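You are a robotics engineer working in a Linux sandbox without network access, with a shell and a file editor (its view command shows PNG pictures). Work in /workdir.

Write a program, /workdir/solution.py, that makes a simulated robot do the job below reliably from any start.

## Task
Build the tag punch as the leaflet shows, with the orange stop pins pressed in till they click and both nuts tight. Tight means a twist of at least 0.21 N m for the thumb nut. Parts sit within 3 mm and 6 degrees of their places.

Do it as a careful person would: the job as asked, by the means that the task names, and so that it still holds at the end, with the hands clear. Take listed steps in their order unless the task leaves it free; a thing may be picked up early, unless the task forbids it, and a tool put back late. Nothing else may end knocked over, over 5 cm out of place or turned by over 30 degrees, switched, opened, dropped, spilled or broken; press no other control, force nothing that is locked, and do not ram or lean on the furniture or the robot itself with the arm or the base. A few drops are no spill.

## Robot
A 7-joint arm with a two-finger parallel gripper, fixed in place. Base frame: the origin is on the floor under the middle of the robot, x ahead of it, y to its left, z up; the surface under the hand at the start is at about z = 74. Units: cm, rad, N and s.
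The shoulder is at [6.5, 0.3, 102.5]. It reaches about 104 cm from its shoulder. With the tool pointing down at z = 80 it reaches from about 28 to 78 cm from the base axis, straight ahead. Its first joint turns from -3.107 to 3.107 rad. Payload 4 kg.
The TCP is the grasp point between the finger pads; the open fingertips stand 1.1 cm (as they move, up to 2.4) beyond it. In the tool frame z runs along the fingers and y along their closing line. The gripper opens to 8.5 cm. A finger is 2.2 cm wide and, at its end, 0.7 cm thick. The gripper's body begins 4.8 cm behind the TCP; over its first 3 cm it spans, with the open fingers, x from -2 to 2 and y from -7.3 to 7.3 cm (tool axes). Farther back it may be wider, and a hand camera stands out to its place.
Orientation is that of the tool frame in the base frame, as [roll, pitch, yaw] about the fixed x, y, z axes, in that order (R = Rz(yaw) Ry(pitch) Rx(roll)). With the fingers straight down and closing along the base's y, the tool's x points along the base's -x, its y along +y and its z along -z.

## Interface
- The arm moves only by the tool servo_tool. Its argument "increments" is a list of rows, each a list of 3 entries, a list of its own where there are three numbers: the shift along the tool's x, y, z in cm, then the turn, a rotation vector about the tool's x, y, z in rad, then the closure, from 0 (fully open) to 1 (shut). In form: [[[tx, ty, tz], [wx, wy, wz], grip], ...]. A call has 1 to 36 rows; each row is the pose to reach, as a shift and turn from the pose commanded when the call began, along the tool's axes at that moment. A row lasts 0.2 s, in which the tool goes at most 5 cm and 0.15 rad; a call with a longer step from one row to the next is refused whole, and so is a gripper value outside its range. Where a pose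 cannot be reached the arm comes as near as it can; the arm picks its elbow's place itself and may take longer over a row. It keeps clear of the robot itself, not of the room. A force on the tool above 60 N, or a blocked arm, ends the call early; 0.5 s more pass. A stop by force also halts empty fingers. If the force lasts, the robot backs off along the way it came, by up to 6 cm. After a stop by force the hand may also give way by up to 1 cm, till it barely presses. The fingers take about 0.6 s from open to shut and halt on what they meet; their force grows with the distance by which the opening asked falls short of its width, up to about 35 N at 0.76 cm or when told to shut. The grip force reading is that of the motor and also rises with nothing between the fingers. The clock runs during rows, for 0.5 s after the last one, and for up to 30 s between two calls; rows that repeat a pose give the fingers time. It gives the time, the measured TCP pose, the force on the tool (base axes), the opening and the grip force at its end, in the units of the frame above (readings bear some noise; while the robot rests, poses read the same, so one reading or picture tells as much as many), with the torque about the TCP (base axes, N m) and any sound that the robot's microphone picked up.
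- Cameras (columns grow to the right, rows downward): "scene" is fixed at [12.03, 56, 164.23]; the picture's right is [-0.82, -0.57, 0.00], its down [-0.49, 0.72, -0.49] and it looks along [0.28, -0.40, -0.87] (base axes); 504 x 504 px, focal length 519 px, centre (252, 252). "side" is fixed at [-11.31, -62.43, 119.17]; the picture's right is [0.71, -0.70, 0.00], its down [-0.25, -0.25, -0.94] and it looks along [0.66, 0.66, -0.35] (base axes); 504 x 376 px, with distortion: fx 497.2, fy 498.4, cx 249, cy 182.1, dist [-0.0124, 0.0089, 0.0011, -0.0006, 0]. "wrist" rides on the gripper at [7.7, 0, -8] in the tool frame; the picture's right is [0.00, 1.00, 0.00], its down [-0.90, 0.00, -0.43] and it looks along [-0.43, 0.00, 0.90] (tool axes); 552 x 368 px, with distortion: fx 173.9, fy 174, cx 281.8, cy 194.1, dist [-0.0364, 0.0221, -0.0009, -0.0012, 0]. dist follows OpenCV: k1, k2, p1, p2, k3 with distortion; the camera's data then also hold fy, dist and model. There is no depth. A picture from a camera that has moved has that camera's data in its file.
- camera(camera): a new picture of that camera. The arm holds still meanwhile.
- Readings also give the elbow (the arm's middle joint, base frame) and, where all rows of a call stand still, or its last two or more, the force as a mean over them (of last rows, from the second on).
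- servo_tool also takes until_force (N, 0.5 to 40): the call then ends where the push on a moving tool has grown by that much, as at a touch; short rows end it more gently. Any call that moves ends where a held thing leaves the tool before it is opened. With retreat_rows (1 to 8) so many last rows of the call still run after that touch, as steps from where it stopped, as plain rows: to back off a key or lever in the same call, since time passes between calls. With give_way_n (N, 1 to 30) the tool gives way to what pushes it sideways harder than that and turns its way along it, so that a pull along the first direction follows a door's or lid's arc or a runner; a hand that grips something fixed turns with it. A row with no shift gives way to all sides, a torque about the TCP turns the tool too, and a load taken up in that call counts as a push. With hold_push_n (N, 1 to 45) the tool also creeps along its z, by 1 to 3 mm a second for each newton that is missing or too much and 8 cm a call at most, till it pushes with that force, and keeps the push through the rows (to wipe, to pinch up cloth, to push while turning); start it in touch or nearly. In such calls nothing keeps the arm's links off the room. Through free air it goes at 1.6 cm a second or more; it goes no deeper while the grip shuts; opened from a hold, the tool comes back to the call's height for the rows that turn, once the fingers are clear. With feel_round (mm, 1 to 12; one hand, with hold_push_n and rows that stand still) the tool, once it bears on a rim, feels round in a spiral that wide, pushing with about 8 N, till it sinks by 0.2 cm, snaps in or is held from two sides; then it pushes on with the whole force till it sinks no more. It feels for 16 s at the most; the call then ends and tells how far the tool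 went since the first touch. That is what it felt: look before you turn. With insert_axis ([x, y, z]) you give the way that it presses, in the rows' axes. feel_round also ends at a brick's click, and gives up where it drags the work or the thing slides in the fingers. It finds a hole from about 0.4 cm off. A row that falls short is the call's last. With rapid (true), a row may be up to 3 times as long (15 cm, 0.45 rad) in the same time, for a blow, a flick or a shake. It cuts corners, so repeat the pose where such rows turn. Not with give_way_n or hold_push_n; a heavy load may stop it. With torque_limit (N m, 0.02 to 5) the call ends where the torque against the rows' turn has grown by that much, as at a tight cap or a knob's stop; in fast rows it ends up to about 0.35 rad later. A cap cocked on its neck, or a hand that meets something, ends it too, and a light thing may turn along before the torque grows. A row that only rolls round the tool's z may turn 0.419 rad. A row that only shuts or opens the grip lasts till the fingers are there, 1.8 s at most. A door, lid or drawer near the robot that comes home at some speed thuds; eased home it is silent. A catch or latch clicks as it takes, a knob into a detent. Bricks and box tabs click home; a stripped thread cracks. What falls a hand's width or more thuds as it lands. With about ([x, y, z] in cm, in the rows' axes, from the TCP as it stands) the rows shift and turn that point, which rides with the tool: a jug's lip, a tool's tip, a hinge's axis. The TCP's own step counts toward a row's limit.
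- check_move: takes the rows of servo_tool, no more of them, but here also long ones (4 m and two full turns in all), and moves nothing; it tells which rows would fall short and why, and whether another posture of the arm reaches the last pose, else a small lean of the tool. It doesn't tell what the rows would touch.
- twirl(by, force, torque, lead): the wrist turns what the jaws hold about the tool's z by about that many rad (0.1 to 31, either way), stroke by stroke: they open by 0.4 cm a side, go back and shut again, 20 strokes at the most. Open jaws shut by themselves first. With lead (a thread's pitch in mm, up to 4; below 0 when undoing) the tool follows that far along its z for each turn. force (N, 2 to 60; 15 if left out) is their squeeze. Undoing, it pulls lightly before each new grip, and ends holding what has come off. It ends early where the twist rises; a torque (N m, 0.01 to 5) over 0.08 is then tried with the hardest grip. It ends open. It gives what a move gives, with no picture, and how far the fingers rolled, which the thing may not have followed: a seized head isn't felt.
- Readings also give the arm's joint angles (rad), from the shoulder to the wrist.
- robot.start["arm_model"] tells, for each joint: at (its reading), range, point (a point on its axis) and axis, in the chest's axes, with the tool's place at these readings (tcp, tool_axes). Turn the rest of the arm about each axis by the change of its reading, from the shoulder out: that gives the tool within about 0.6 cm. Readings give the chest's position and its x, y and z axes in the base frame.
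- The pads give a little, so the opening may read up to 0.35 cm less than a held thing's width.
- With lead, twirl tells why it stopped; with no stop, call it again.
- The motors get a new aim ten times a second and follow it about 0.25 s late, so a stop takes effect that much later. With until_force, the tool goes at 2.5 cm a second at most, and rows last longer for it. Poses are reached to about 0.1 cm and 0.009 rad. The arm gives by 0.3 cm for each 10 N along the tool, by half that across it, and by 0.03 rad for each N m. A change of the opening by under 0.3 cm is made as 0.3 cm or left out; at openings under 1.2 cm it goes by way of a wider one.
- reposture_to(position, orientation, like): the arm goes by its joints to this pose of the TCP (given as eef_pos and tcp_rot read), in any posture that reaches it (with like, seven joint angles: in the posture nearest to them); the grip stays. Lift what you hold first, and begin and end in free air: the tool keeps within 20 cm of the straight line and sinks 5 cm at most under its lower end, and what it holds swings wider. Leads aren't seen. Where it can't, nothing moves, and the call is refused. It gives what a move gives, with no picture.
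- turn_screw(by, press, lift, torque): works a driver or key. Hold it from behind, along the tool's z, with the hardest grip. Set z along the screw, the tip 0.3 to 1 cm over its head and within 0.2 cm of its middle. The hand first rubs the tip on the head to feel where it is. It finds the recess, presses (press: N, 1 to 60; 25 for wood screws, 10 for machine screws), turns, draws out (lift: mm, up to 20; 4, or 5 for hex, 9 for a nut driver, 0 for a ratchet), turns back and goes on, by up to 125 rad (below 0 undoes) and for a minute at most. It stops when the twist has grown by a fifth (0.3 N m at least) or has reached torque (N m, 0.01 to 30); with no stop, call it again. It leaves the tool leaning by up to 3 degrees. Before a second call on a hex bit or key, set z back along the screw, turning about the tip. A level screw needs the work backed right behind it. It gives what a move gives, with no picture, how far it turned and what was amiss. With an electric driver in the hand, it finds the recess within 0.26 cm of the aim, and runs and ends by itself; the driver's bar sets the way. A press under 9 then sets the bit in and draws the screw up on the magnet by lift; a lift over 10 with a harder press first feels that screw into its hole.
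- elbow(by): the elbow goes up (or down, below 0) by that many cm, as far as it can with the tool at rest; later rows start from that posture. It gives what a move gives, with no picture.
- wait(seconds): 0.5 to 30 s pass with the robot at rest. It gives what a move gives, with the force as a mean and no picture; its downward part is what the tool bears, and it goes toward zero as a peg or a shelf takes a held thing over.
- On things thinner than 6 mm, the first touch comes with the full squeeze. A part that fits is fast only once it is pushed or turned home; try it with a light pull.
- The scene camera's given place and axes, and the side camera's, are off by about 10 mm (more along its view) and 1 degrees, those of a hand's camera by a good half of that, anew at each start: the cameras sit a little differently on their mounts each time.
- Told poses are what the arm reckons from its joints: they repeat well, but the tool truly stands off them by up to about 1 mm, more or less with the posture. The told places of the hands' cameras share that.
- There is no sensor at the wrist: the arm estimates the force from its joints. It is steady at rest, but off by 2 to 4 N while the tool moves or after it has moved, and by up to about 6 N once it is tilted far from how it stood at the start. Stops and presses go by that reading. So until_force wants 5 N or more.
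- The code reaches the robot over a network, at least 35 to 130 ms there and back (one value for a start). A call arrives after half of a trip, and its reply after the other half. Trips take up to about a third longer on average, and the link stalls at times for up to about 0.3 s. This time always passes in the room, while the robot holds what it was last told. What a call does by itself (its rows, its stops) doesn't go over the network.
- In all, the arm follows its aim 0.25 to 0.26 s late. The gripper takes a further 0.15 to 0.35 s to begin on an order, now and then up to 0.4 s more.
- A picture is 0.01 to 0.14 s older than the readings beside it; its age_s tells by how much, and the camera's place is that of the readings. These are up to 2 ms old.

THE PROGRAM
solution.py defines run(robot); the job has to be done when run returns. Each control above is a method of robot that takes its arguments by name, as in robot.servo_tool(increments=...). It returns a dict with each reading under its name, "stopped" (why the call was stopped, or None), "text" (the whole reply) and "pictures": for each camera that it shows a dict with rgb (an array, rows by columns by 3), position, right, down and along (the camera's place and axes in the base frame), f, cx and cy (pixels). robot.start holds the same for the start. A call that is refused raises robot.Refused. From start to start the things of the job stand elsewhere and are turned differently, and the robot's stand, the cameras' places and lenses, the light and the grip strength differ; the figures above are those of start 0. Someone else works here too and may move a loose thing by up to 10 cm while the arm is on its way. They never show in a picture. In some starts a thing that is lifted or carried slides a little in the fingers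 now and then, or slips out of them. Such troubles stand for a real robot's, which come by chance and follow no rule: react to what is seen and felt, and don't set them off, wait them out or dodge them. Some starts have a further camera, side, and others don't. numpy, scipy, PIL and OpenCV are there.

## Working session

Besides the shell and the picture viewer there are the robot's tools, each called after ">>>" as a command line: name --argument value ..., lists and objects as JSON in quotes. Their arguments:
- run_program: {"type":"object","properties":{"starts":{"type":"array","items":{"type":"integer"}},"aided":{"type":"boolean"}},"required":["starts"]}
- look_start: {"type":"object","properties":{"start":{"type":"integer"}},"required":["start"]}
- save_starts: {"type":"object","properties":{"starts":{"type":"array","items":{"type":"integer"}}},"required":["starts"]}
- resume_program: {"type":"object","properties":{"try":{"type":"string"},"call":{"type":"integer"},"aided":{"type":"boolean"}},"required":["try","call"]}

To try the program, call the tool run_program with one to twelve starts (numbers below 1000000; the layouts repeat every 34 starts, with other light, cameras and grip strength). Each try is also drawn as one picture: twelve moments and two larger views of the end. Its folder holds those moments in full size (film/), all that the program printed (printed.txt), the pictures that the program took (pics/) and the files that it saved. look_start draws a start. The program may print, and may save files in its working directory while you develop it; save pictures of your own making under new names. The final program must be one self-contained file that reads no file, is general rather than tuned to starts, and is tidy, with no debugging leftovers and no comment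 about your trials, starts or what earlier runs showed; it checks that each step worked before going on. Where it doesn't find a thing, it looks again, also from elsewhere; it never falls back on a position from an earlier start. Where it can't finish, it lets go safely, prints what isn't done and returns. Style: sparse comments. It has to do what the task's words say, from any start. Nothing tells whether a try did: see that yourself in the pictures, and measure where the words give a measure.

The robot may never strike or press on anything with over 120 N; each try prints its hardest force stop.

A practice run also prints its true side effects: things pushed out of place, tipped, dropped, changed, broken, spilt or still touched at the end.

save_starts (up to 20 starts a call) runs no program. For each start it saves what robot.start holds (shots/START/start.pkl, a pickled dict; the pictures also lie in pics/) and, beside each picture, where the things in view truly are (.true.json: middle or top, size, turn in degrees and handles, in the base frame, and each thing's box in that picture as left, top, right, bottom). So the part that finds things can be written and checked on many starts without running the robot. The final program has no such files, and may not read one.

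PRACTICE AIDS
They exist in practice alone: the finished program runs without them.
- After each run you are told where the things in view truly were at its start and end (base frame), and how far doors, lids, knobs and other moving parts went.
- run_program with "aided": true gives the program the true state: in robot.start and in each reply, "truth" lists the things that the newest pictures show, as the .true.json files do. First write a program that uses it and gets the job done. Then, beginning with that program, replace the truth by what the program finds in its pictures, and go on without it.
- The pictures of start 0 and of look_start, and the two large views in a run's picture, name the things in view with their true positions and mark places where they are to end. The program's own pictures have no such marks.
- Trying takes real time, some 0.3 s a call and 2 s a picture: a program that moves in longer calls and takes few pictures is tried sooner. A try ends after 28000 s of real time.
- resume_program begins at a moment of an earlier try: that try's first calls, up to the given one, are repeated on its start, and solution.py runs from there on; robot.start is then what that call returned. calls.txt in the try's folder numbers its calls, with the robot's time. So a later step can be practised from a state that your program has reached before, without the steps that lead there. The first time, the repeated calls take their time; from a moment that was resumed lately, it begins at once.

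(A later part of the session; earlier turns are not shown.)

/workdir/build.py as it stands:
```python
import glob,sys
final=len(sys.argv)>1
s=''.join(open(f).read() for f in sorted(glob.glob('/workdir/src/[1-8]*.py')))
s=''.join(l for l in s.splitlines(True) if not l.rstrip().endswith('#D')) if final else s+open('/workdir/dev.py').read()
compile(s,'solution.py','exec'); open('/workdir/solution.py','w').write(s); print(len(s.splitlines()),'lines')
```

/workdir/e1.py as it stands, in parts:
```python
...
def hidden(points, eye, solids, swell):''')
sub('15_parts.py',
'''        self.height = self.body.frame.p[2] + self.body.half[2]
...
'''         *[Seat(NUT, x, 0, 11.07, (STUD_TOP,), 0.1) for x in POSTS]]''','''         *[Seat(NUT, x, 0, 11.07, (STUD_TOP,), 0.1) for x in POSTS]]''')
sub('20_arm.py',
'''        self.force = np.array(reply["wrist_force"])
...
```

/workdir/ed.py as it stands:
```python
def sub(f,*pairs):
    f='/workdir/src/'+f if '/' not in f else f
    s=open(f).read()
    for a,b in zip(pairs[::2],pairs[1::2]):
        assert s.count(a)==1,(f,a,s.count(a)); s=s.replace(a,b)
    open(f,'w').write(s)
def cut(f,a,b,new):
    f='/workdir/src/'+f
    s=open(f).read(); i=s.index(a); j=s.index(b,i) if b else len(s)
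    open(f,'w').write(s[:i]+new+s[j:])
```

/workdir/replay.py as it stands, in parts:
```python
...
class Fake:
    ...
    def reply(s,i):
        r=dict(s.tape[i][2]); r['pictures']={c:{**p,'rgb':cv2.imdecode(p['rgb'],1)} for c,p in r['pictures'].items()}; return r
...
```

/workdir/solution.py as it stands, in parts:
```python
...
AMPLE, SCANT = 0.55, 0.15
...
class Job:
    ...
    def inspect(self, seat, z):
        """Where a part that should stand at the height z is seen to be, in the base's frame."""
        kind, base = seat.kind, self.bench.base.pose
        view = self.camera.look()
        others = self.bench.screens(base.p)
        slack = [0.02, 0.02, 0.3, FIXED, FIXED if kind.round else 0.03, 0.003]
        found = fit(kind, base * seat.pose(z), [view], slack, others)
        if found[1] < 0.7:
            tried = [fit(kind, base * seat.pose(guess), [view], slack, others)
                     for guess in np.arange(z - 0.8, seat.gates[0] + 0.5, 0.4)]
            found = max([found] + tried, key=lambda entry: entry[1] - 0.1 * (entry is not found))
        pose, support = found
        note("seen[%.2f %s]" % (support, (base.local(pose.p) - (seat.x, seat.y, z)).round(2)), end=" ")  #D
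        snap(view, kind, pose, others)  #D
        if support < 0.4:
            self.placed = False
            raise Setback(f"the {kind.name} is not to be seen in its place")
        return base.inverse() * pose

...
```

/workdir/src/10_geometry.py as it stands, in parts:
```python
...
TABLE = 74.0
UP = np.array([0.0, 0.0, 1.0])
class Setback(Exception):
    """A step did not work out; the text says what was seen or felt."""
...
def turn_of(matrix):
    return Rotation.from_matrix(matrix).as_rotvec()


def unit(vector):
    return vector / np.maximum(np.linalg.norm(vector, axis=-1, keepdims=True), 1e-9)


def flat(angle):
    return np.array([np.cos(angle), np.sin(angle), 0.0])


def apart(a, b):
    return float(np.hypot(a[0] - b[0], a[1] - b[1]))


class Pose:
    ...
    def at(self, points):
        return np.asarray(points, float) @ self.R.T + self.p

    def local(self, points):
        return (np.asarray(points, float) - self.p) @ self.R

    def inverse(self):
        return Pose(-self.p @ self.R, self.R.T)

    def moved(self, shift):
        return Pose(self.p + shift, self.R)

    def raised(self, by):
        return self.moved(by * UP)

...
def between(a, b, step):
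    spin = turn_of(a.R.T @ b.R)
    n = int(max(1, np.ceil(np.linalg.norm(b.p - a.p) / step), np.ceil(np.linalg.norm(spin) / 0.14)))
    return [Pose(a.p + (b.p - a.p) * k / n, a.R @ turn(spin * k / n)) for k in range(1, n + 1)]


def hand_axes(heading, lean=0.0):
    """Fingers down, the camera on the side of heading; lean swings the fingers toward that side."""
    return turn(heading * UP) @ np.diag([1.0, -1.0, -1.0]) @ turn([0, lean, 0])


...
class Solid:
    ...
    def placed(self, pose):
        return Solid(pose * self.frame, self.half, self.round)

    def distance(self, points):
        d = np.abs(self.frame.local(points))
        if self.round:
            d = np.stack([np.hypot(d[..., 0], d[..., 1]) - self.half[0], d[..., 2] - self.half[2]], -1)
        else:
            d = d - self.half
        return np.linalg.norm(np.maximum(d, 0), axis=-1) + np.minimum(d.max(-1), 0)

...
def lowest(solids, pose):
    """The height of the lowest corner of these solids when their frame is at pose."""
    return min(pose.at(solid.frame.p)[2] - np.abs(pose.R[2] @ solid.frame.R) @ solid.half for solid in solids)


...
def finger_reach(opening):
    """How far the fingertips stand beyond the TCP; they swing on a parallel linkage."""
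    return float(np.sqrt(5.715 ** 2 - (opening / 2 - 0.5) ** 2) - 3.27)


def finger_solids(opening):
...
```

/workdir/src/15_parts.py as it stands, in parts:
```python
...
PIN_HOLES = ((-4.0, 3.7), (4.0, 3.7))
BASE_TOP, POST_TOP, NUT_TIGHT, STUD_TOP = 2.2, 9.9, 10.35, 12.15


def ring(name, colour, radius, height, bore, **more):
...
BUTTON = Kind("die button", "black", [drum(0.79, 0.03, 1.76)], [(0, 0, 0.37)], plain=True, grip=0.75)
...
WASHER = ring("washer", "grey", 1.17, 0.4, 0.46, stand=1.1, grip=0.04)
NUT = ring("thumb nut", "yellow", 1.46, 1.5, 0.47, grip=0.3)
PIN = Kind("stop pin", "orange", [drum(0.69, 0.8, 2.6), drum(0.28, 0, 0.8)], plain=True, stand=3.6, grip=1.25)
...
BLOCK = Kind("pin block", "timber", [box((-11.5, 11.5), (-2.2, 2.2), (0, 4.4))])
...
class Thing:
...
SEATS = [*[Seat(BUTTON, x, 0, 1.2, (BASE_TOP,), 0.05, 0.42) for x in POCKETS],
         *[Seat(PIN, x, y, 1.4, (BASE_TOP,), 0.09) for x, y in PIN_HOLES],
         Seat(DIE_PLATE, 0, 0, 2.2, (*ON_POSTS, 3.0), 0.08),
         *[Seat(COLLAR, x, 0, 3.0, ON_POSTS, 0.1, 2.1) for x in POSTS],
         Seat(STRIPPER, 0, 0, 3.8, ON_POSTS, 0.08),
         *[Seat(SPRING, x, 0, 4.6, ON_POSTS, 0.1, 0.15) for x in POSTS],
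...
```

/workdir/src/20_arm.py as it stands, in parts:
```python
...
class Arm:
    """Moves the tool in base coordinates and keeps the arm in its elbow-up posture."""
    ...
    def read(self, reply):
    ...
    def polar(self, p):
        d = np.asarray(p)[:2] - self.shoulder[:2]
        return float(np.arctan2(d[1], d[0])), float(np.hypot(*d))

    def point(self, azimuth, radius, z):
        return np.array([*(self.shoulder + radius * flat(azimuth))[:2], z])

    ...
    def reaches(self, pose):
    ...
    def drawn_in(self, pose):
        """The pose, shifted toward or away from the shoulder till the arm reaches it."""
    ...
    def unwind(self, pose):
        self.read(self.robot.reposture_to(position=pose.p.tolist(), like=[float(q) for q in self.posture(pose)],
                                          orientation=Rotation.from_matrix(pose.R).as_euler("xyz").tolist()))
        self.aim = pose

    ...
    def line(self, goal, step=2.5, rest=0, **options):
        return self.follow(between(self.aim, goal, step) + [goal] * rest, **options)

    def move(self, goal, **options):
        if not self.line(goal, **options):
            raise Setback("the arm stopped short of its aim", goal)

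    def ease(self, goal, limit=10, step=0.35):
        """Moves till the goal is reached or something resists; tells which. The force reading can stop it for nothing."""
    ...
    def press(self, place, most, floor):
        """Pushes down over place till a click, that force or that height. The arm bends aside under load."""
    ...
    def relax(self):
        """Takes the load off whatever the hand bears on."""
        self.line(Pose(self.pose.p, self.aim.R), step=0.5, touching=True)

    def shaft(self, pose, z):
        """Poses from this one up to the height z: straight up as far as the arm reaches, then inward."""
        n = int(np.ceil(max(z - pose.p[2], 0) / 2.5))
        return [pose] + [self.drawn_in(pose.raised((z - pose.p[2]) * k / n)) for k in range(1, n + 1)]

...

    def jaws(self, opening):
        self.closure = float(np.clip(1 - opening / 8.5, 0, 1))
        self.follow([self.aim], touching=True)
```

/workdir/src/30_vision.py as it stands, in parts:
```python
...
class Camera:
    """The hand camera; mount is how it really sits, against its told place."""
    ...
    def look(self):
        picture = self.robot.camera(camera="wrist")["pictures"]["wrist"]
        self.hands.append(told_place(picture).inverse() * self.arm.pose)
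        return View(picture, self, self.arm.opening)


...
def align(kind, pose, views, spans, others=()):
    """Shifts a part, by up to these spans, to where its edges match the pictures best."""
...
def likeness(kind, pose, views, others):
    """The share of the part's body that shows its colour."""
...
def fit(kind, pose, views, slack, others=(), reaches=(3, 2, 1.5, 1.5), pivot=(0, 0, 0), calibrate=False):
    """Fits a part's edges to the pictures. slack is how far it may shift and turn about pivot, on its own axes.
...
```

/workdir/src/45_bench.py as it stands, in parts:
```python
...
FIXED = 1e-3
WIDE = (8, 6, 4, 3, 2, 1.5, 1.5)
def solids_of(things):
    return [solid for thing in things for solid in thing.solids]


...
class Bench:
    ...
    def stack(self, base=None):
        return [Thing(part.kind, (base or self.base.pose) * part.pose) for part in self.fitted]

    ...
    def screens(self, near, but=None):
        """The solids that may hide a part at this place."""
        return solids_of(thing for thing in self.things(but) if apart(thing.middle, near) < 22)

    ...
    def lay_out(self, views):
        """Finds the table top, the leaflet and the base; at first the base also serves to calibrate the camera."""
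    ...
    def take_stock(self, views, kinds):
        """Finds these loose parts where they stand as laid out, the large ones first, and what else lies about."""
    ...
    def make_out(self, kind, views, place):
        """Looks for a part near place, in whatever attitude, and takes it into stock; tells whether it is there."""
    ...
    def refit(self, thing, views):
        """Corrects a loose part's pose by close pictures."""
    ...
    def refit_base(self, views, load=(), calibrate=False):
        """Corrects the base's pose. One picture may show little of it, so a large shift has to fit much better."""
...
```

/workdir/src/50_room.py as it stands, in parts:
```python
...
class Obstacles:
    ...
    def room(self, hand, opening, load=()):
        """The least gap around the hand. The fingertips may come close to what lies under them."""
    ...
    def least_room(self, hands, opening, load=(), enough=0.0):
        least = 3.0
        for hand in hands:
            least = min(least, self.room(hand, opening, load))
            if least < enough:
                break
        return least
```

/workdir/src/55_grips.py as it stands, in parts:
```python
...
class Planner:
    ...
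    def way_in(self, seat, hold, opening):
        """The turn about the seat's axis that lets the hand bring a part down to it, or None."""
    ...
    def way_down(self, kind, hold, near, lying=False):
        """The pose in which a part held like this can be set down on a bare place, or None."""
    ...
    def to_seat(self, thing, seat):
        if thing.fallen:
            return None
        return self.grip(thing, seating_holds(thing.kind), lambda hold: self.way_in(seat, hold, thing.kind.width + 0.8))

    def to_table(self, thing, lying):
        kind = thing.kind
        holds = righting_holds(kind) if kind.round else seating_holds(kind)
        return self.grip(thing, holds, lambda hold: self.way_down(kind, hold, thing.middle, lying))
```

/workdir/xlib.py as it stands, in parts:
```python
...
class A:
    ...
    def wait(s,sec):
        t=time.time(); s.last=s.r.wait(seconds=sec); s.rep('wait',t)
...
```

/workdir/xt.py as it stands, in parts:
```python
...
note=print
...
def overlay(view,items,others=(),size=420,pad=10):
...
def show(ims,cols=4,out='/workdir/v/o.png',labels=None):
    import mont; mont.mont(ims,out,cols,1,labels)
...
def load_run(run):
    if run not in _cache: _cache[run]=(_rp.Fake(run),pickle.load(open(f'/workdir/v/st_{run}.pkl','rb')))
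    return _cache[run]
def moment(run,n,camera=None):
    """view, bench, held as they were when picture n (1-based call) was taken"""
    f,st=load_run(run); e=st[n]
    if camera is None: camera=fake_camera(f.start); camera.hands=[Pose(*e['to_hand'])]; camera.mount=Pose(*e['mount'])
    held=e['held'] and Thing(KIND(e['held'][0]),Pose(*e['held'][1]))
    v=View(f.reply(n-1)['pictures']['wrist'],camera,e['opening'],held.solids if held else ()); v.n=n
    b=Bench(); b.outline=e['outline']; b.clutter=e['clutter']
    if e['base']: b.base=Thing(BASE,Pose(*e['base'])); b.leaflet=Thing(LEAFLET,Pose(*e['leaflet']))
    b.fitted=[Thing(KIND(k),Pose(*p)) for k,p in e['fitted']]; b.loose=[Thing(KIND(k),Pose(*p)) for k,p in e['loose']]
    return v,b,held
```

```bash
cd /workdir; cat > src/60_job.py <<'E'


# ---------------------------------------------------------------- the job

class Job:
    def __init__(self, robot):
        self.robot = robot
        self.arm = Arm(robot)
        self.camera = Camera(robot, self.arm)
        self.bench = Bench()
        self.planner = Planner(self.arm, self.bench)
        self.held = None
        self.placed = False  # a part has been let go at its seat, but not yet checked
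        self.doubt = None  # the kind of part that was last not where it should be, and where that was
        self.rolled = {}  # how far each nut has been turned
        self.views, self.surveys = [], 0

    # ---- getting about

    def load(self, hand=Pose()):
        return [solid.placed(hand) for solid in self.held.solids] if self.held else []

    def safe_height(self, hand):
        """The height of the TCP at which fingers and load pass over the studs."""
        return TABLE + STUD_TOP + 1.5 + hand.p[2] - lowest(self.load() + finger_solids(0), hand)

    def travel(self, goal):
        arm, obstacles = self.arm, self.bench.obstacles()
        for extra in (0, 5, 10, 15, 20):
            up, down = (arm.shaft(pose, self.safe_height(pose) + extra) for pose in (arm.aim, goal))
            arc = arm.arc(up[-1], down[-1])
            if obstacles.least_room(arc, arm.opening, self.load(), 1.0) >= 1.0:
                break
        arrived = arm.run(up + up[-1:] + arc + down[::-1])
        self.check_hold()
        if not arrived:
            raise Setback("the arm stopped on its way", goal)

    def shift_to(self, goal):
        """Goes straight to a pose close by, or else over the top."""
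        arm = self.arm
        hands = between(arm.aim, goal, 1.0)
        if (len(hands) < 13 and abs(arm.twist(goal) - arm.joints[6]) < 2
                and self.bench.obstacles().least_room(hands, arm.opening, enough=AMPLE) >= AMPLE):
            arm.move(goal)
        else:
            self.travel(goal)

    def rise(self, z):
        self.arm.run(self.arm.shaft(self.arm.aim, z))

    def straighten(self):
        """Takes the arm back to its elbow-up posture if it has strayed from it."""
        arm = self.arm
        if arm.joints[1] > -0.1 and abs(arm.joints[2]) < 0.8 and abs(arm.joints[4]) < 2.2:
            return
        note("unwind", arm.joints)  #D
        self.rise(110)
        azimuth = arm.polar(arm.aim.p)[0]
        for azimuth, radius in ((azimuth, 42), (azimuth, 50), (0.3, 42), (0.3, 50)):
            try:
                return arm.unwind(Pose(arm.point(azimuth, radius, 110), hand_axes(azimuth)))
            except self.robot.Refused:
                continue

    # ---- looking about

    def survey(self, kinds):
        """Sweeps the table with the hand camera, each time from somewhat other places."""
        arm = self.arm
        self.rise(108)
        self.straighten()
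        azimuths = np.radians([-45, -12, 21, 54, 87]) + (0, 0.2, -0.15)[self.surveys % 3]
        if arm.polar(arm.aim.p)[0] > 0.4:
            azimuths = azimuths[::-1]
        self.surveys += 1
        self.views = []
        for radius, lean, sweep in ((42, 0, azimuths), (56, 0.45, azimuths[::-1])):
            for azimuth in sweep:
                arm.run(arm.arc(arm.aim, Pose(arm.point(azimuth, radius, 108), hand_axes(azimuth, lean))))
                self.views.append(self.camera.look())
        first = self.bench.base is None
        self.bench.lay_out(self.views)
        self.bench.take_stock(self.views, [BLOCK] + kinds)
        # Close pictures of the base from several sides also settle how the camera sits on the hand.
        self.bench.refit_base(self.views + self.look_round(self.bench.base.middle, 16.5), calibrate=first)
        note("mount", self.camera.mount.p, turn_of(self.camera.mount.R))  #D

    def look_round(self, place, height):
        """Pictures of a place from four sides."""
        arm, obstacles, views = self.arm, self.bench.obstacles(), []
        for twist in np.copysign(1, arm.joints[6]) * np.array([2.2, 0.75, -0.75, -2.2]):
            heading = arm.polar(place)[0] + twist
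            hands = [arm.drawn_in(Pose((*place[:2], TABLE + z), hand_axes(heading)).moved(-2 * flat(heading)))
                     for z in (height, 16.5, 24)]
            hand = next((hand for hand in hands if arm.reaches(hand) and obstacles.room(hand, arm.opening) > 1.5), None)
            if hand:
                self.shift_to(hand)
                views.append(self.camera.look())
        return views

    def round_up(self, kind, count):
        """Makes sure that so many parts of a kind are known, searching for those that are not."""
        bench, leads = self.bench, []
        near = bench.base.middle
        if self.doubt and self.doubt[0] is kind:
            near = self.doubt[1]
            leads = [thing.middle for thing in bench.loose if thing.kind is kind]
            bench.loose = [thing for thing in bench.loose if thing.kind is not kind]
        self.doubt = None

        def missing():
            return sum(thing.kind is kind for thing in bench.loose) < count

        if not missing():
            return
        self.arm.jaws(8.5)
        visited = []
        for place in sorted(leads, key=lambda lead: apart(lead, near)) + [near] + bench.leads(kind, self.views, near):
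            if missing() and len(visited) < 8 and all(apart(place, other) > 4 for other in visited):
                visited.append(place)
                note("\n  search at", place.round(1), "#%d" % len(_tape))  #D
                views = self.look_round(place, 9)
                while views and missing() and bench.make_out(kind, views, place):
                    pass
        if missing():
            raise Setback(f"a {kind.name} is nowhere to be seen")

    # ---- taking a part

    def fetch(self, seat):
        """Takes a part for this seat. One that has fallen over or lies awkwardly is first set down elsewhere."""
        kind = seat.kind
        self.round_up(kind, sum(later.kind is kind for later in SEATS[len(self.bench.fitted):]))
        for _ in range(4):
            self.straighten()
            things = sorted((thing for thing in self.bench.loose if thing.kind is kind),
                            key=lambda thing: apart(thing.middle, self.bench.base.middle))
            for thing in things:
                grip = self.planner.to_seat(thing, seat)
                if grip:
                    return self.take(thing, grip)
                grip = self.planner.to_table(thing, False) or (thing.fallen and self.planner.to_table(thing, True))
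                if grip:
                    self.take(thing, grip)
                    self.set_down()
                    break
            else:
                break
        self.doubt = kind, things[0].middle
        raise Setback(f"no {kind.name} lies where the fingers can take it")

    def take(self, thing, grip):
        arm, kind = self.arm, thing.kind
        self.doubt = kind, thing.middle
        note("at", thing.pose.p.round(1), "lean %.1f/%.1f along %.1f gap %.2f twist %.1f" % (grip.hand(thing.pose).tilt, np.arcsin(grip.hold.R[0, 2]), grip.hold.inverse().at((0, 0, finger_reach(kind.width)))[0], (grip.opening - kind.width) / 2, arm.twist(grip.hand(thing.pose))), end=" ")  #D
        arm.jaws(grip.opening)
        self.travel(arm.drawn_in(grip.hand(thing.pose).raised(9)))
        views = [self.camera.look()]
        self.bench.refit(thing, views)
        closing = grip.hand(thing.pose).R[:, 1]
        off = (1.2 + (kind.width if thing.fallen else kind.height - kind.grip)) * unit(UP - closing * closing[2])
        arm.move(grip.hand(thing.pose).moved(off), step=1.5)
        views.append(self.camera.look())
        self.bench.refit(thing, views)
        grasp = grip.hand(thing.pose)
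        arm.move(grasp.moved(off))
        if not arm.ease(grasp):
            if np.linalg.norm(arm.pose.p - grasp.p) > 0.3:
                raise Setback(f"the fingers met something on the way to the {kind.name}", grasp)
            arm.line(arm.aim.raised(0.1))
        self.bench.refit(thing, views + [self.camera.look()] * 2)
        arm.jaws(kind.width - kind.squeeze)
        if not -0.6 < arm.opening - kind.width < 0.25:
            arm.jaws(grip.opening)
            raise Setback(f"the fingers did not get the {kind.name}", grasp)
        x, _, z = arm.pose.local(thing.middle)
        self.held = Thing(kind, Pose((x, 0, z), grip.hold.R) * Pose(-kind.centre))
        self.bench.loose.remove(thing)
        self.doubt = None
        note("open", arm.opening, "held", (self.held.pose.p - grip.hold.p).round(2))  #D
        arm.line(arm.aim.raised(4), step=0.6)
        self.check_hold()

    def check_hold(self):
        arm = self.arm
        if not self.held:
            return
        if arm.reply["stopped"]:
            arm.read(self.robot.wait(seconds=1))
        if arm.opening < self.held.kind.width - 0.75 or arm.reply["gripper_force"] < 3:
            kind, self.held = self.held.kind, None
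            self.doubt = kind, arm.pose.p
            self.placed = apart(arm.pose.p, self.bench.base.middle) < 12
            raise Setback(f"the {kind.name} slipped out of the fingers")

    def measure_hold(self, view):
        """Corrects the held part's pose in the hand; it may have slid or swung between the pads."""
        kind, before = self.held.kind, self.held.pose
        others, expected = self.bench.screens(view.hand.p), view.hand * before
        pose, support = fit(kind, expected, [view], [0.15, 0.15, 0.005, 0.02, 0.02, 0.02], others, pivot=kind.centre)
        slack = [0.1, 0.1, 0.3, 0.02, 0.1, 0.02]
        slid = max((fit(kind, guess, [view], slack, others, reaches, kind.centre) for guess, reaches in
                    ((align(kind, expected, [view], (0, 0, 0.9), others), (2, 1.5, 1.5)), (expected, WIDE))),
                   key=lambda entry: entry[1])
        note("hold[%.2f %s %s | %.2f %s %.2f]" % (support, expected.local(pose.p).round(2), turn_of(expected.R.T @ pose.R).round(3), slid[1], expected.local(slid[0].p).round(2), turn_of(expected.R.T @ slid[0].R)[1]), end=" ")  #D
        if slid[1] > max(support + 0.2, 0.6):
            self.held.pose = view.hand.inverse() * slid[0]
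            note("SLID", end=" ")  #D
        else:
            self.held.pose = view.hand.inverse() * (Pose(pose.p, expected.R) if kind.round else pose)
        snap(view, kind, view.hand * self.held.pose, others)  #D

    def set_down(self):
        """Sets the held part down on a bare place, upright if the hold allows."""
        arm, kind = self.arm, self.held.kind
        pose = (self.planner.way_down(kind, self.held.pose, arm.pose.p)
                or self.planner.way_down(kind, self.held.pose, arm.pose.p, lying=True))
        if pose is None:
            raise Setback(f"there is no place to set the {kind.name} down")
        note("\n  set down at", pose.p.round(1), "tilt %.1f twist %.1f" % (pose.tilt, arm.twist(pose * self.held.pose.inverse())), end=" ")  #D
        self.travel((pose * self.held.pose.inverse()).raised(4))
        if pose.tilt < 0.1:
            self.measure_hold(self.camera.look())
        hand = pose * self.held.pose.inverse()
        arm.move(hand.raised(1.2), step=1)
        self.lower_and_open(hand.p[2] - 1)
        self.bench.loose.append(Thing(kind, pose))

    def lower_and_open(self, floor):
        arm = self.arm
        idle = arm.force[2]
        arm.ease(arm.aim.raised(min(floor + 1.4 - arm.aim.p[2], -0.1)))
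        while arm.force[2] - idle < 4.5 and arm.aim.p[2] > floor:
            if not arm.line(arm.aim.raised(-0.15), touching=True):
                break
        note("down %.2f F%s" % (arm.pose.p[2] - floor - 1, arm.force.round()))  #D
        self.check_hold()
        self.release()

    def release(self):
        arm = self.arm
        arm.relax()
        arm.jaws(self.held.kind.width + 0.8)
        self.held = None
        arm.move(arm.aim.raised(2.5), step=0.8)

    # ---- fitting it

    def place(self, seat):
        arm, bench, kind = self.arm, self.bench, seat.kind
        arm.clicked = False
        spin = self.planner.way_in(seat, self.held.pose, kind.width + 0.8)
        if spin is None:
            raise Setback(f"there is no room to bring the {kind.name} in")

        def hand(z):
            return bench.base.pose * seat.pose(z, spin) * self.held.pose.inverse()

        note("  spin %.2f twist %.1f" % (spin, arm.twist(hand(0))), end=" ")  #D
        over = seat.gates[0] + 3.5 if seat.gates[0] == BASE_TOP else STUD_TOP + 1.5
        ready = hand(over)
        if seat.gates[0] > BASE_TOP:
            obstacles, side = bench.obstacles(), bench.base.pose.R[:, 1]
            sides = sorted((side, -side), key=lambda way: way @ ready.R[:, 0])
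            ready = next((pose for pose in (ready.moved(7 * way) for way in sides)
                          if arm.reaches(pose) and obstacles.room(pose, arm.opening, self.load()) > 1.0), ready)
        self.travel(arm.drawn_in(ready))
        view = self.camera.look()
        self.measure_hold(view)
        bench.refit_base([view], self.load(view.hand))
        arm.move(arm.drawn_in(hand(over)))
        arm.move(hand(seat.gates[0] + 0.6), step=1.2, rest=1)
        if seat.gates[0] == BASE_TOP:
            view = self.camera.look()
            bench.refit_base([view], self.load(view.hand))
        stops = [gate + 0.3 for gate in seat.gates[1:]] + [seat.z + seat.drop]
        for gate, stop in zip(seat.gates, stops):
            self.thread(seat, hand, gate, stop)
        self.placed = True
        self.release()

    def thread(self, seat, hand, gate, stop):
        """Pecks about till the held part passes the height gate, then lowers it to stop."""
        arm, kind = self.arm, seat.kind

        def depth():
            return gate - self.bench.base.pose.local((arm.pose * self.held.pose).p)[2]

        for k in range(12):
            offset = 0.6 * seat.catch * np.sqrt(k) * flat(2.4 * k)
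            arm.line(hand(gate + 0.3).moved(offset), step=0.3, rest=1)
            arm.line(hand(gate - 0.3).moved(offset), step=0.15, touching=True)
            if kind is PIN:
                arm.press(hand(gate).p + offset, min(24, 0.6 * arm.reply["gripper_force"]), hand(stop).p[2])
            self.check_hold()
            note("(%.1f %.1f %.1f F%.0f)" % (*(10 * (hand(gate) * self.held.pose).local((arm.pose * self.held.pose).p)), arm.force[2]), end="")  #D
            if kind is PIN:
                if arm.clicked or depth() > 0.22:
                    return
            elif depth() > 0.13:
                arrived = arm.ease(hand(stop).moved(offset), limit=10, step=0.3 if gate - stop < 1.5 else 0.5)
                note("->%.2f F%s" % (gate - depth(), arm.force.round()), end=" ")  #D
                if arrived or (depth() > 0.6 and gate == seat.gates[-1] and kind is not BUTTON):
                    return
                if depth() > 0.6:
                    break
            arm.line(hand(gate + 0.3).moved(offset), step=0.3, touching=True)
        raise Setback(f"the {kind.name} did not go in")

    def over_seat(self, seat, z, opening):
        """The upright hand with its fingertips at the height z over a seat."""
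        hold = Pose((z - seat.z - seat.drop + finger_reach(opening)) * UP, hand_axes(0)).inverse()
        spin = self.planner.way_in(seat, hold, opening + 0.8)
        if spin is None:
            raise Setback(f"there is no room over the {seat.kind.name}")
        return self.bench.base.pose * seat.pose(seat.z + seat.drop, spin) * hold.inverse()

    def inspect(self, seat, z):
        """Where a part that should stand at the height z is seen to be, in the base's frame; None if it is not seen."""
        kind, base = seat.kind, self.bench.base.pose
        view = self.camera.look()
        others = self.bench.screens(base.p)
        others = [solid for solid in others if solid.distance(base.at(seat.pose(z).at(kind.centre))) > -0.1 or kind is not NUT or solid.half[0] < 1]
        slack = [0.02, 0.02, 0.3, FIXED, FIXED if kind.round else 0.03, 0.003]
        found = fit(kind, base * seat.pose(z), [view], slack, others)
        if found[1] < 0.7:
            tried = [fit(kind, base * seat.pose(guess), [view], slack, others)
                     for guess in np.arange(z - 0.8, seat.gates[0] + 0.5, 0.4)]
            found = max([found] + tried, key=lambda entry: entry[1] - 0.1 * (entry is not found))
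        pose, support = found
        shade = likeness(kind, pose, [view], others)
        note("seen[%.2f %.2f %s]" % (support, shade, (base.local(pose.p) - (seat.x, seat.y, z)).round(2)), end=" ")  #D
        snap(view, kind, pose, others)  #D
        return base.inverse() * pose if support > 0.4 else None

    def finish(self, seat):
        """Checks that the part just let go has found its seat; a pin that has not clicked yet is pressed home."""
        arm, kind = self.arm, seat.kind
        if apart(arm.pose.p, self.bench.base.pose.at((seat.x, seat.y, 0))) > 6 or arm.pose.p[2] > TABLE + 20:
            self.travel(arm.drawn_in(self.over_seat(seat, seat.z + kind.height, kind.width).raised(4)))
        pose = self.inspect(seat, seat.z + 0.4 * (kind is PIN and not arm.clicked))
        if pose and kind is PIN and not arm.clicked:
            self.press_home(seat)
            pose = self.inspect(seat, seat.z)
        self.placed = False
        if pose is None or pose.p[2] > seat.z + 0.22 or pose.tilt > 0.03:
            self.doubt = self.doubt or (kind, self.bench.base.pose.at((seat.x, seat.y, 0)))
            raise Setback(f"the {kind.name} is not in its seat")
        self.doubt = None
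        self.bench.fitted.append(Thing(kind, seat.pose(seat.z)))

    def press_home(self, seat):
        """Presses a pin with the shut fingertips till it clicks."""
        arm = self.arm
        home = self.over_seat(seat, seat.z + PIN.height, 0)
        arm.move(arm.aim.raised(1))
        arm.jaws(0)
        self.shift_to(home.raised(1.5))
        for _ in range(3):
            arm.move(home.raised(0.8), step=0.4, rest=1)
            arm.press(home.p, 46, home.p[2] - 0.3)
            done = arm.clicked or arm.pose.p[2] < home.p[2] + 0.12
            arm.line(home.raised(2), step=0.5)
            if done:
                return
        raise Setback("the stop pin did not click")

    # ---- the nuts

    def turn_nut(self, seat):
        """Gives a nut up to two turns; tells whether it was tight already."""
        arm, rolled = self.arm, self.rolled.get(seat, 0.0)
        self.straighten()
        arm.jaws(NUT.width + 1.0)
        z = max(NUT_TIGHT, seat.z - rolled * LEAD / (2 * np.pi))
        self.shift_to(self.over_seat(seat, z + NUT.grip, NUT.width).raised(2.5))
        self.bench.refit_base([self.camera.look()])
        seen = self.inspect(seat, z)
        grasp = self.over_seat(seat, z + NUT.grip, NUT.width)
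        arm.move(grasp.raised(2.5), rest=1)
        if not arm.ease(grasp):
            raise Setback("the fingers met something on the way to the thumb nut", grasp)
        turned, tight = arm.twirl(12)
        self.rolled[seat] = rolled + turned
        note("twirl(%.1f z%.2f %s)" % (rolled + turned, arm.pose.p[2] - grasp.p[2] + z, arm.reply["stopped"]), np.round(arm.joints, 1))  #D
        if tight and rolled + turned < 22 and seen and seen.p[2] > NUT_TIGHT + 0.3:
            self.rolled[seat] = max(0.0, rolled + turned - arm.twirl(-4)[0])
            tight = False
        arm.jaws(NUT.width + 1.0)
        arm.move(arm.aim.raised(3.5), step=0.8)
        return tight and turned < 1.5

    def tighten(self):
        """Turns the nuts by turns, so that the head plate stays level, till neither gives any more."""
        firm = 0
        for seat in SEATS[-2:] * 9:
            firm = firm + 1 if self.turn_nut(seat) else 0
            if firm == 2:
                return
        raise Setback("the thumb nuts do not come tight")

    # ---- keeping on

    def withdraw(self):
        """Lifts the hand clear. A part that sticks on the way is left where it is."""
        arm = self.arm
        arm.aim = arm.pose
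        top = self.safe_height(arm.pose)
        if self.held and apart(arm.pose.p, self.bench.base.middle) < 12 and arm.pose.p[2] < top - 1:
            if not arm.ease(arm.aim.raised(top - 1 - arm.aim.p[2]), limit=12) and arm.pose.p[2] < top - 2:
                self.placed = True
                self.release()
        self.rise(top)
        self.check_hold()

    def recover(self, seats):
        self.withdraw()
        if self.held:
            self.set_down()
        self.survey([seat.kind for seat in seats])

    def build(self):
        """Fits the parts in order and tightens the nuts; gives what is not done."""
        fitted, troubled, failures = self.bench.fitted, True, 0
        while failures < 8:
            seats = SEATS[len(fitted):]
            note("\n%s t%.0f #%d" % (seats[0].kind.name if seats else "tighten", self.arm.reply["t"], len(_tape)), end=" ")  #D
            try:
                if troubled:
                    self.recover(seats)
                    troubled = False
                if not seats:
                    self.tighten()
                    return []
                if not self.placed:
                    self.fetch(seats[0])
                    self.place(seats[0])
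                self.finish(seats[0])
                failures, self.planner.shunned = 0, []
            except (Setback, self.robot.Refused) as setback:
                print(f"Setback: {setback}.")
                note("\n  SETBACK #%d" % len(_tape), setback, extra(self.arm.reply))  #D
                troubled, failures = True, failures + (1 if seats else 3)
                self.planner.shunned += filter(None, [getattr(setback, "hand", None)])
        return [seat.kind.name for seat in SEATS[len(fitted):]] + ["tightening the nuts"]

    def leave(self):
        try:
            if self.held:
                self.lower_and_open(TABLE)
        except Setback as setback:
            print(f"Setback: {setback}.")
        self.rise(104)


def run(robot):
    job = Job(robot)
    undone = job.build()
    job.leave()
    print("Not done: " + ", ".join(undone) if undone else "The tag punch is built.")
E
cat > e3.py <<'E'
from ed import *
sub('15_parts.py','BASE_TOP, POST_TOP, NUT_TIGHT, STUD_TOP = 2.2, 9.9, 10.35, 12.15\n','BASE_TOP, POST_TOP, NUT_TIGHT, STUD_TOP = 2.2, 9.9, 10.35, 12.15\nLEAD = 0.125\n')
sub('20_arm.py','''    def jaws(self, opening):''','''    def twirl(self, by):
        """Turns a nut; gives how far, and whether the twist rose to tight."""
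        self.read(self.robot.twirl(by=by, force=20, torque=0.3 if by > 0 else 0.45, lead=np.copysign(1.25, by)))
        self.aim = self.pose
        return abs(self.reply["fingers rolled"]), "torque asked" in (self.reply["stopped"] or "")

    def jaws(self, opening):''')
sub('60_job.py','''        others = self.bench.screens(base.p)
        others = [solid for solid in others if solid.distance(base.at(seat.pose(z).at(kind.centre))) > -0.1 or kind is not NUT or solid.half[0] < 1]
''','''        others = solids_of(thing for thing in [self.bench.base, *self.bench.stack()] if thing.kind is not NUT)
''')
E
python3 e3.py; python3 build.py
cat > t23.py <<'E'
# offline: search for lying pin (start 11) and dropped washer (start 14) in recorded survey views
from xt import *
import time
def views_at(run,a,b):
    f,st=load_run(run); ns=[n for n in st if a<=n<=b]
    v,bench,held=moment(run,ns[-1]); cam=v.camera
    return [moment(run,n,cam)[0] for n in ns],bench
E
python3 - <<'E'
from ed import *
sub('/workdir/xt.py',"e['opening'],held.solids if held else ()); v.n=n","e['opening']); v.n=n; v.load=[s.placed(v.hand) for s in held.solids] if held else []")
E
cat >> t23.py <<'E'
if __name__=='__main__':
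  for run,a,b,kind,kinds,near in (('021_start11',193,212,PIN,[s.kind for s in SEATS[4:]],(33.5,52.5,74)),('021_start14',498,517,WASHER,[WASHER,NUT,NUT],(71,25,74))):
    views,bench=views_at(run,a,b); t=time.time()
    bench.lay_out(views); bench.take_stock(views,[BLOCK]+kinds); print(len(views),len(bench.bare),time.time()-t)
    L=bench.leads(kind,views,np.array(near,float)); print(time.time()-t)
    ims=[]
    snap=lambda v,k,p,o: ims.append(overlay(v,[(k,p)],o,200))
    import xt; xt.snap=snap
    print(bench.make_out(kind,views,L[0]),time.time()-t)
    th=bench.loose[-1]
    f,st=load_run(run); arm=Arm(f); pl=Planner(arm,bench)
    for ly in (False,True):
        g=pl.to_table(th,ly); print(time.time()-t)
        if g: h=g.hand(th.pose); print('lean',h.tilt,np.arcsin(g.hold.R[0,2]),'twist',arm.twist(h),'centre on pad',g.hold.at(kind.centre)-(0,0,finger_reach(kind.width)),g.opening,pl.way_down(kind,g.hold,th.middle,ly).p)
    show(ims[:10],5,f'/workdir/v/o{kind.name[0]}.png')
E
python3 t23.py
```

```text
1680 lines
base [0.91, 0.89] [33.381 47.047 73.996] -0.848
   pin block 0.94;   die plate 0.97 0.58;   stripper plate 0.99;   punch plate 0.74 0.40;   head plate 0.97 0.45;   stop pin 0.47;   spacer collar 0.89 0.92 0.45;   rubber spring 0.90 0.42 0.43;   hole punch 0.97 0.99 0.97 0.49;   washer 0.77 0.74 0.71;   thumb nut 1.00 0.89 0.42;clutter 2264
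9 170 23.6570725440979
leads [(0.95, array([33.5, 52.5, 76.8])), (0.9, array([33.2, 49.5, 76.8])), (0.85, array([12.8, 93. , 78.8])), (0.82, array([12.2, 93.8, 78.3])), (0.8, array([13.2, 92.2, 79.3])), (0.67, array([11.5, 94.5, 77.3])), (0.52, array([34. , 48.8, 79.8])), (0.42, array([32.5, 50.2, 74.8]))]
24.850792169570923
   made out 0.88 [33.  49.4 76.8] -> 0.77 [33.22 49.52 76.84] [-0.61 -0.79 -0.02]
True 26.97427797317505
29.62724757194519
32.225122928619385
lean 0.26239140073274686 -1.5707963267948966 twist -0.14581280669177898 centre on pad [-0.4   0.   -0.15] 2.78 [54.    5.   74.69]
base [0.93, 0.92] [59.143  7.048 73.935] -1.58
   pin block 0.93;   washer 0.58 0.53;   thumb nut 1.00 0.92;clutter 998
9 218 8.70104694366455
leads [(0.79, array([ 79. , -15.2,  78.8])), (0.78, array([70.2, 28.5, 74.8])), (0.76, array([ 77.5, -13.8,  79.8])), (0.73, array([76.8, -9. , 74.3])), (0.69, array([ 76.8, -12.5,  74.3])), (0.68, array([ 80.5, -15.5,  79.8])), (0.66, array([77.8, 25.5, 74.3])), (0.64, array([55.5, -1.5, 76.3]))]
10.00065803527832
   made out 0.78 [70.  28.4 74.6] -> 0.78 [70.24 28.64 74.52] [-0. -0.  1.]
True 11.708940505981445
13.944489002227783
lean 1.9305321289341376e-05 0.0 twist 1.1517631793516854 centre on pad [ 0.    0.   -0.15] 3.7399999999999998 [50. 25. 74.]
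18.643807888031006
lean 1.0995752701857209 1.0995574287564274 twist 1.1733641254812266 centre on pad [-0.8   0.   -0.15] 3.7399999999999998 [50.   25.   75.17]
```

```bash
cd /workdir && ls && wc -l src/*.py dev.py
```

```text
__pycache__
bak
build.py
dev.py
e1.py
e2.py
e3.py
ed.py
g1.py
g2.py
g3.py
lg.py
mont.py
p_base.pkl
pic.py
pics
replay.py
rp.py
runs
shots
sn.py
solution.py
src
start0
t1.py
t10.py
t11.py
t12.py
t13.py
t14.py
t15.py
t16.py
t17.py
t18.py
t19.py
t2.py
t20.py
t21.py
t22.py
t23.py
t3.py
t4.py
t5.py
t6.py
t7.py
t8.py
t9.py
tp.py
truth.py
v
x1.py
xe.py
xlib.py
xt.py
xv.py
  180 src/10_geometry.py
  147 src/15_parts.py
  165 src/20_arm.py
  168 src/30_vision.py
  141 src/40_plan.py
  187 src/45_bench.py
   33 src/50_room.py
  157 src/55_grips.py
  460 src/60_job.py
   42 dev.py
 1680 total
```

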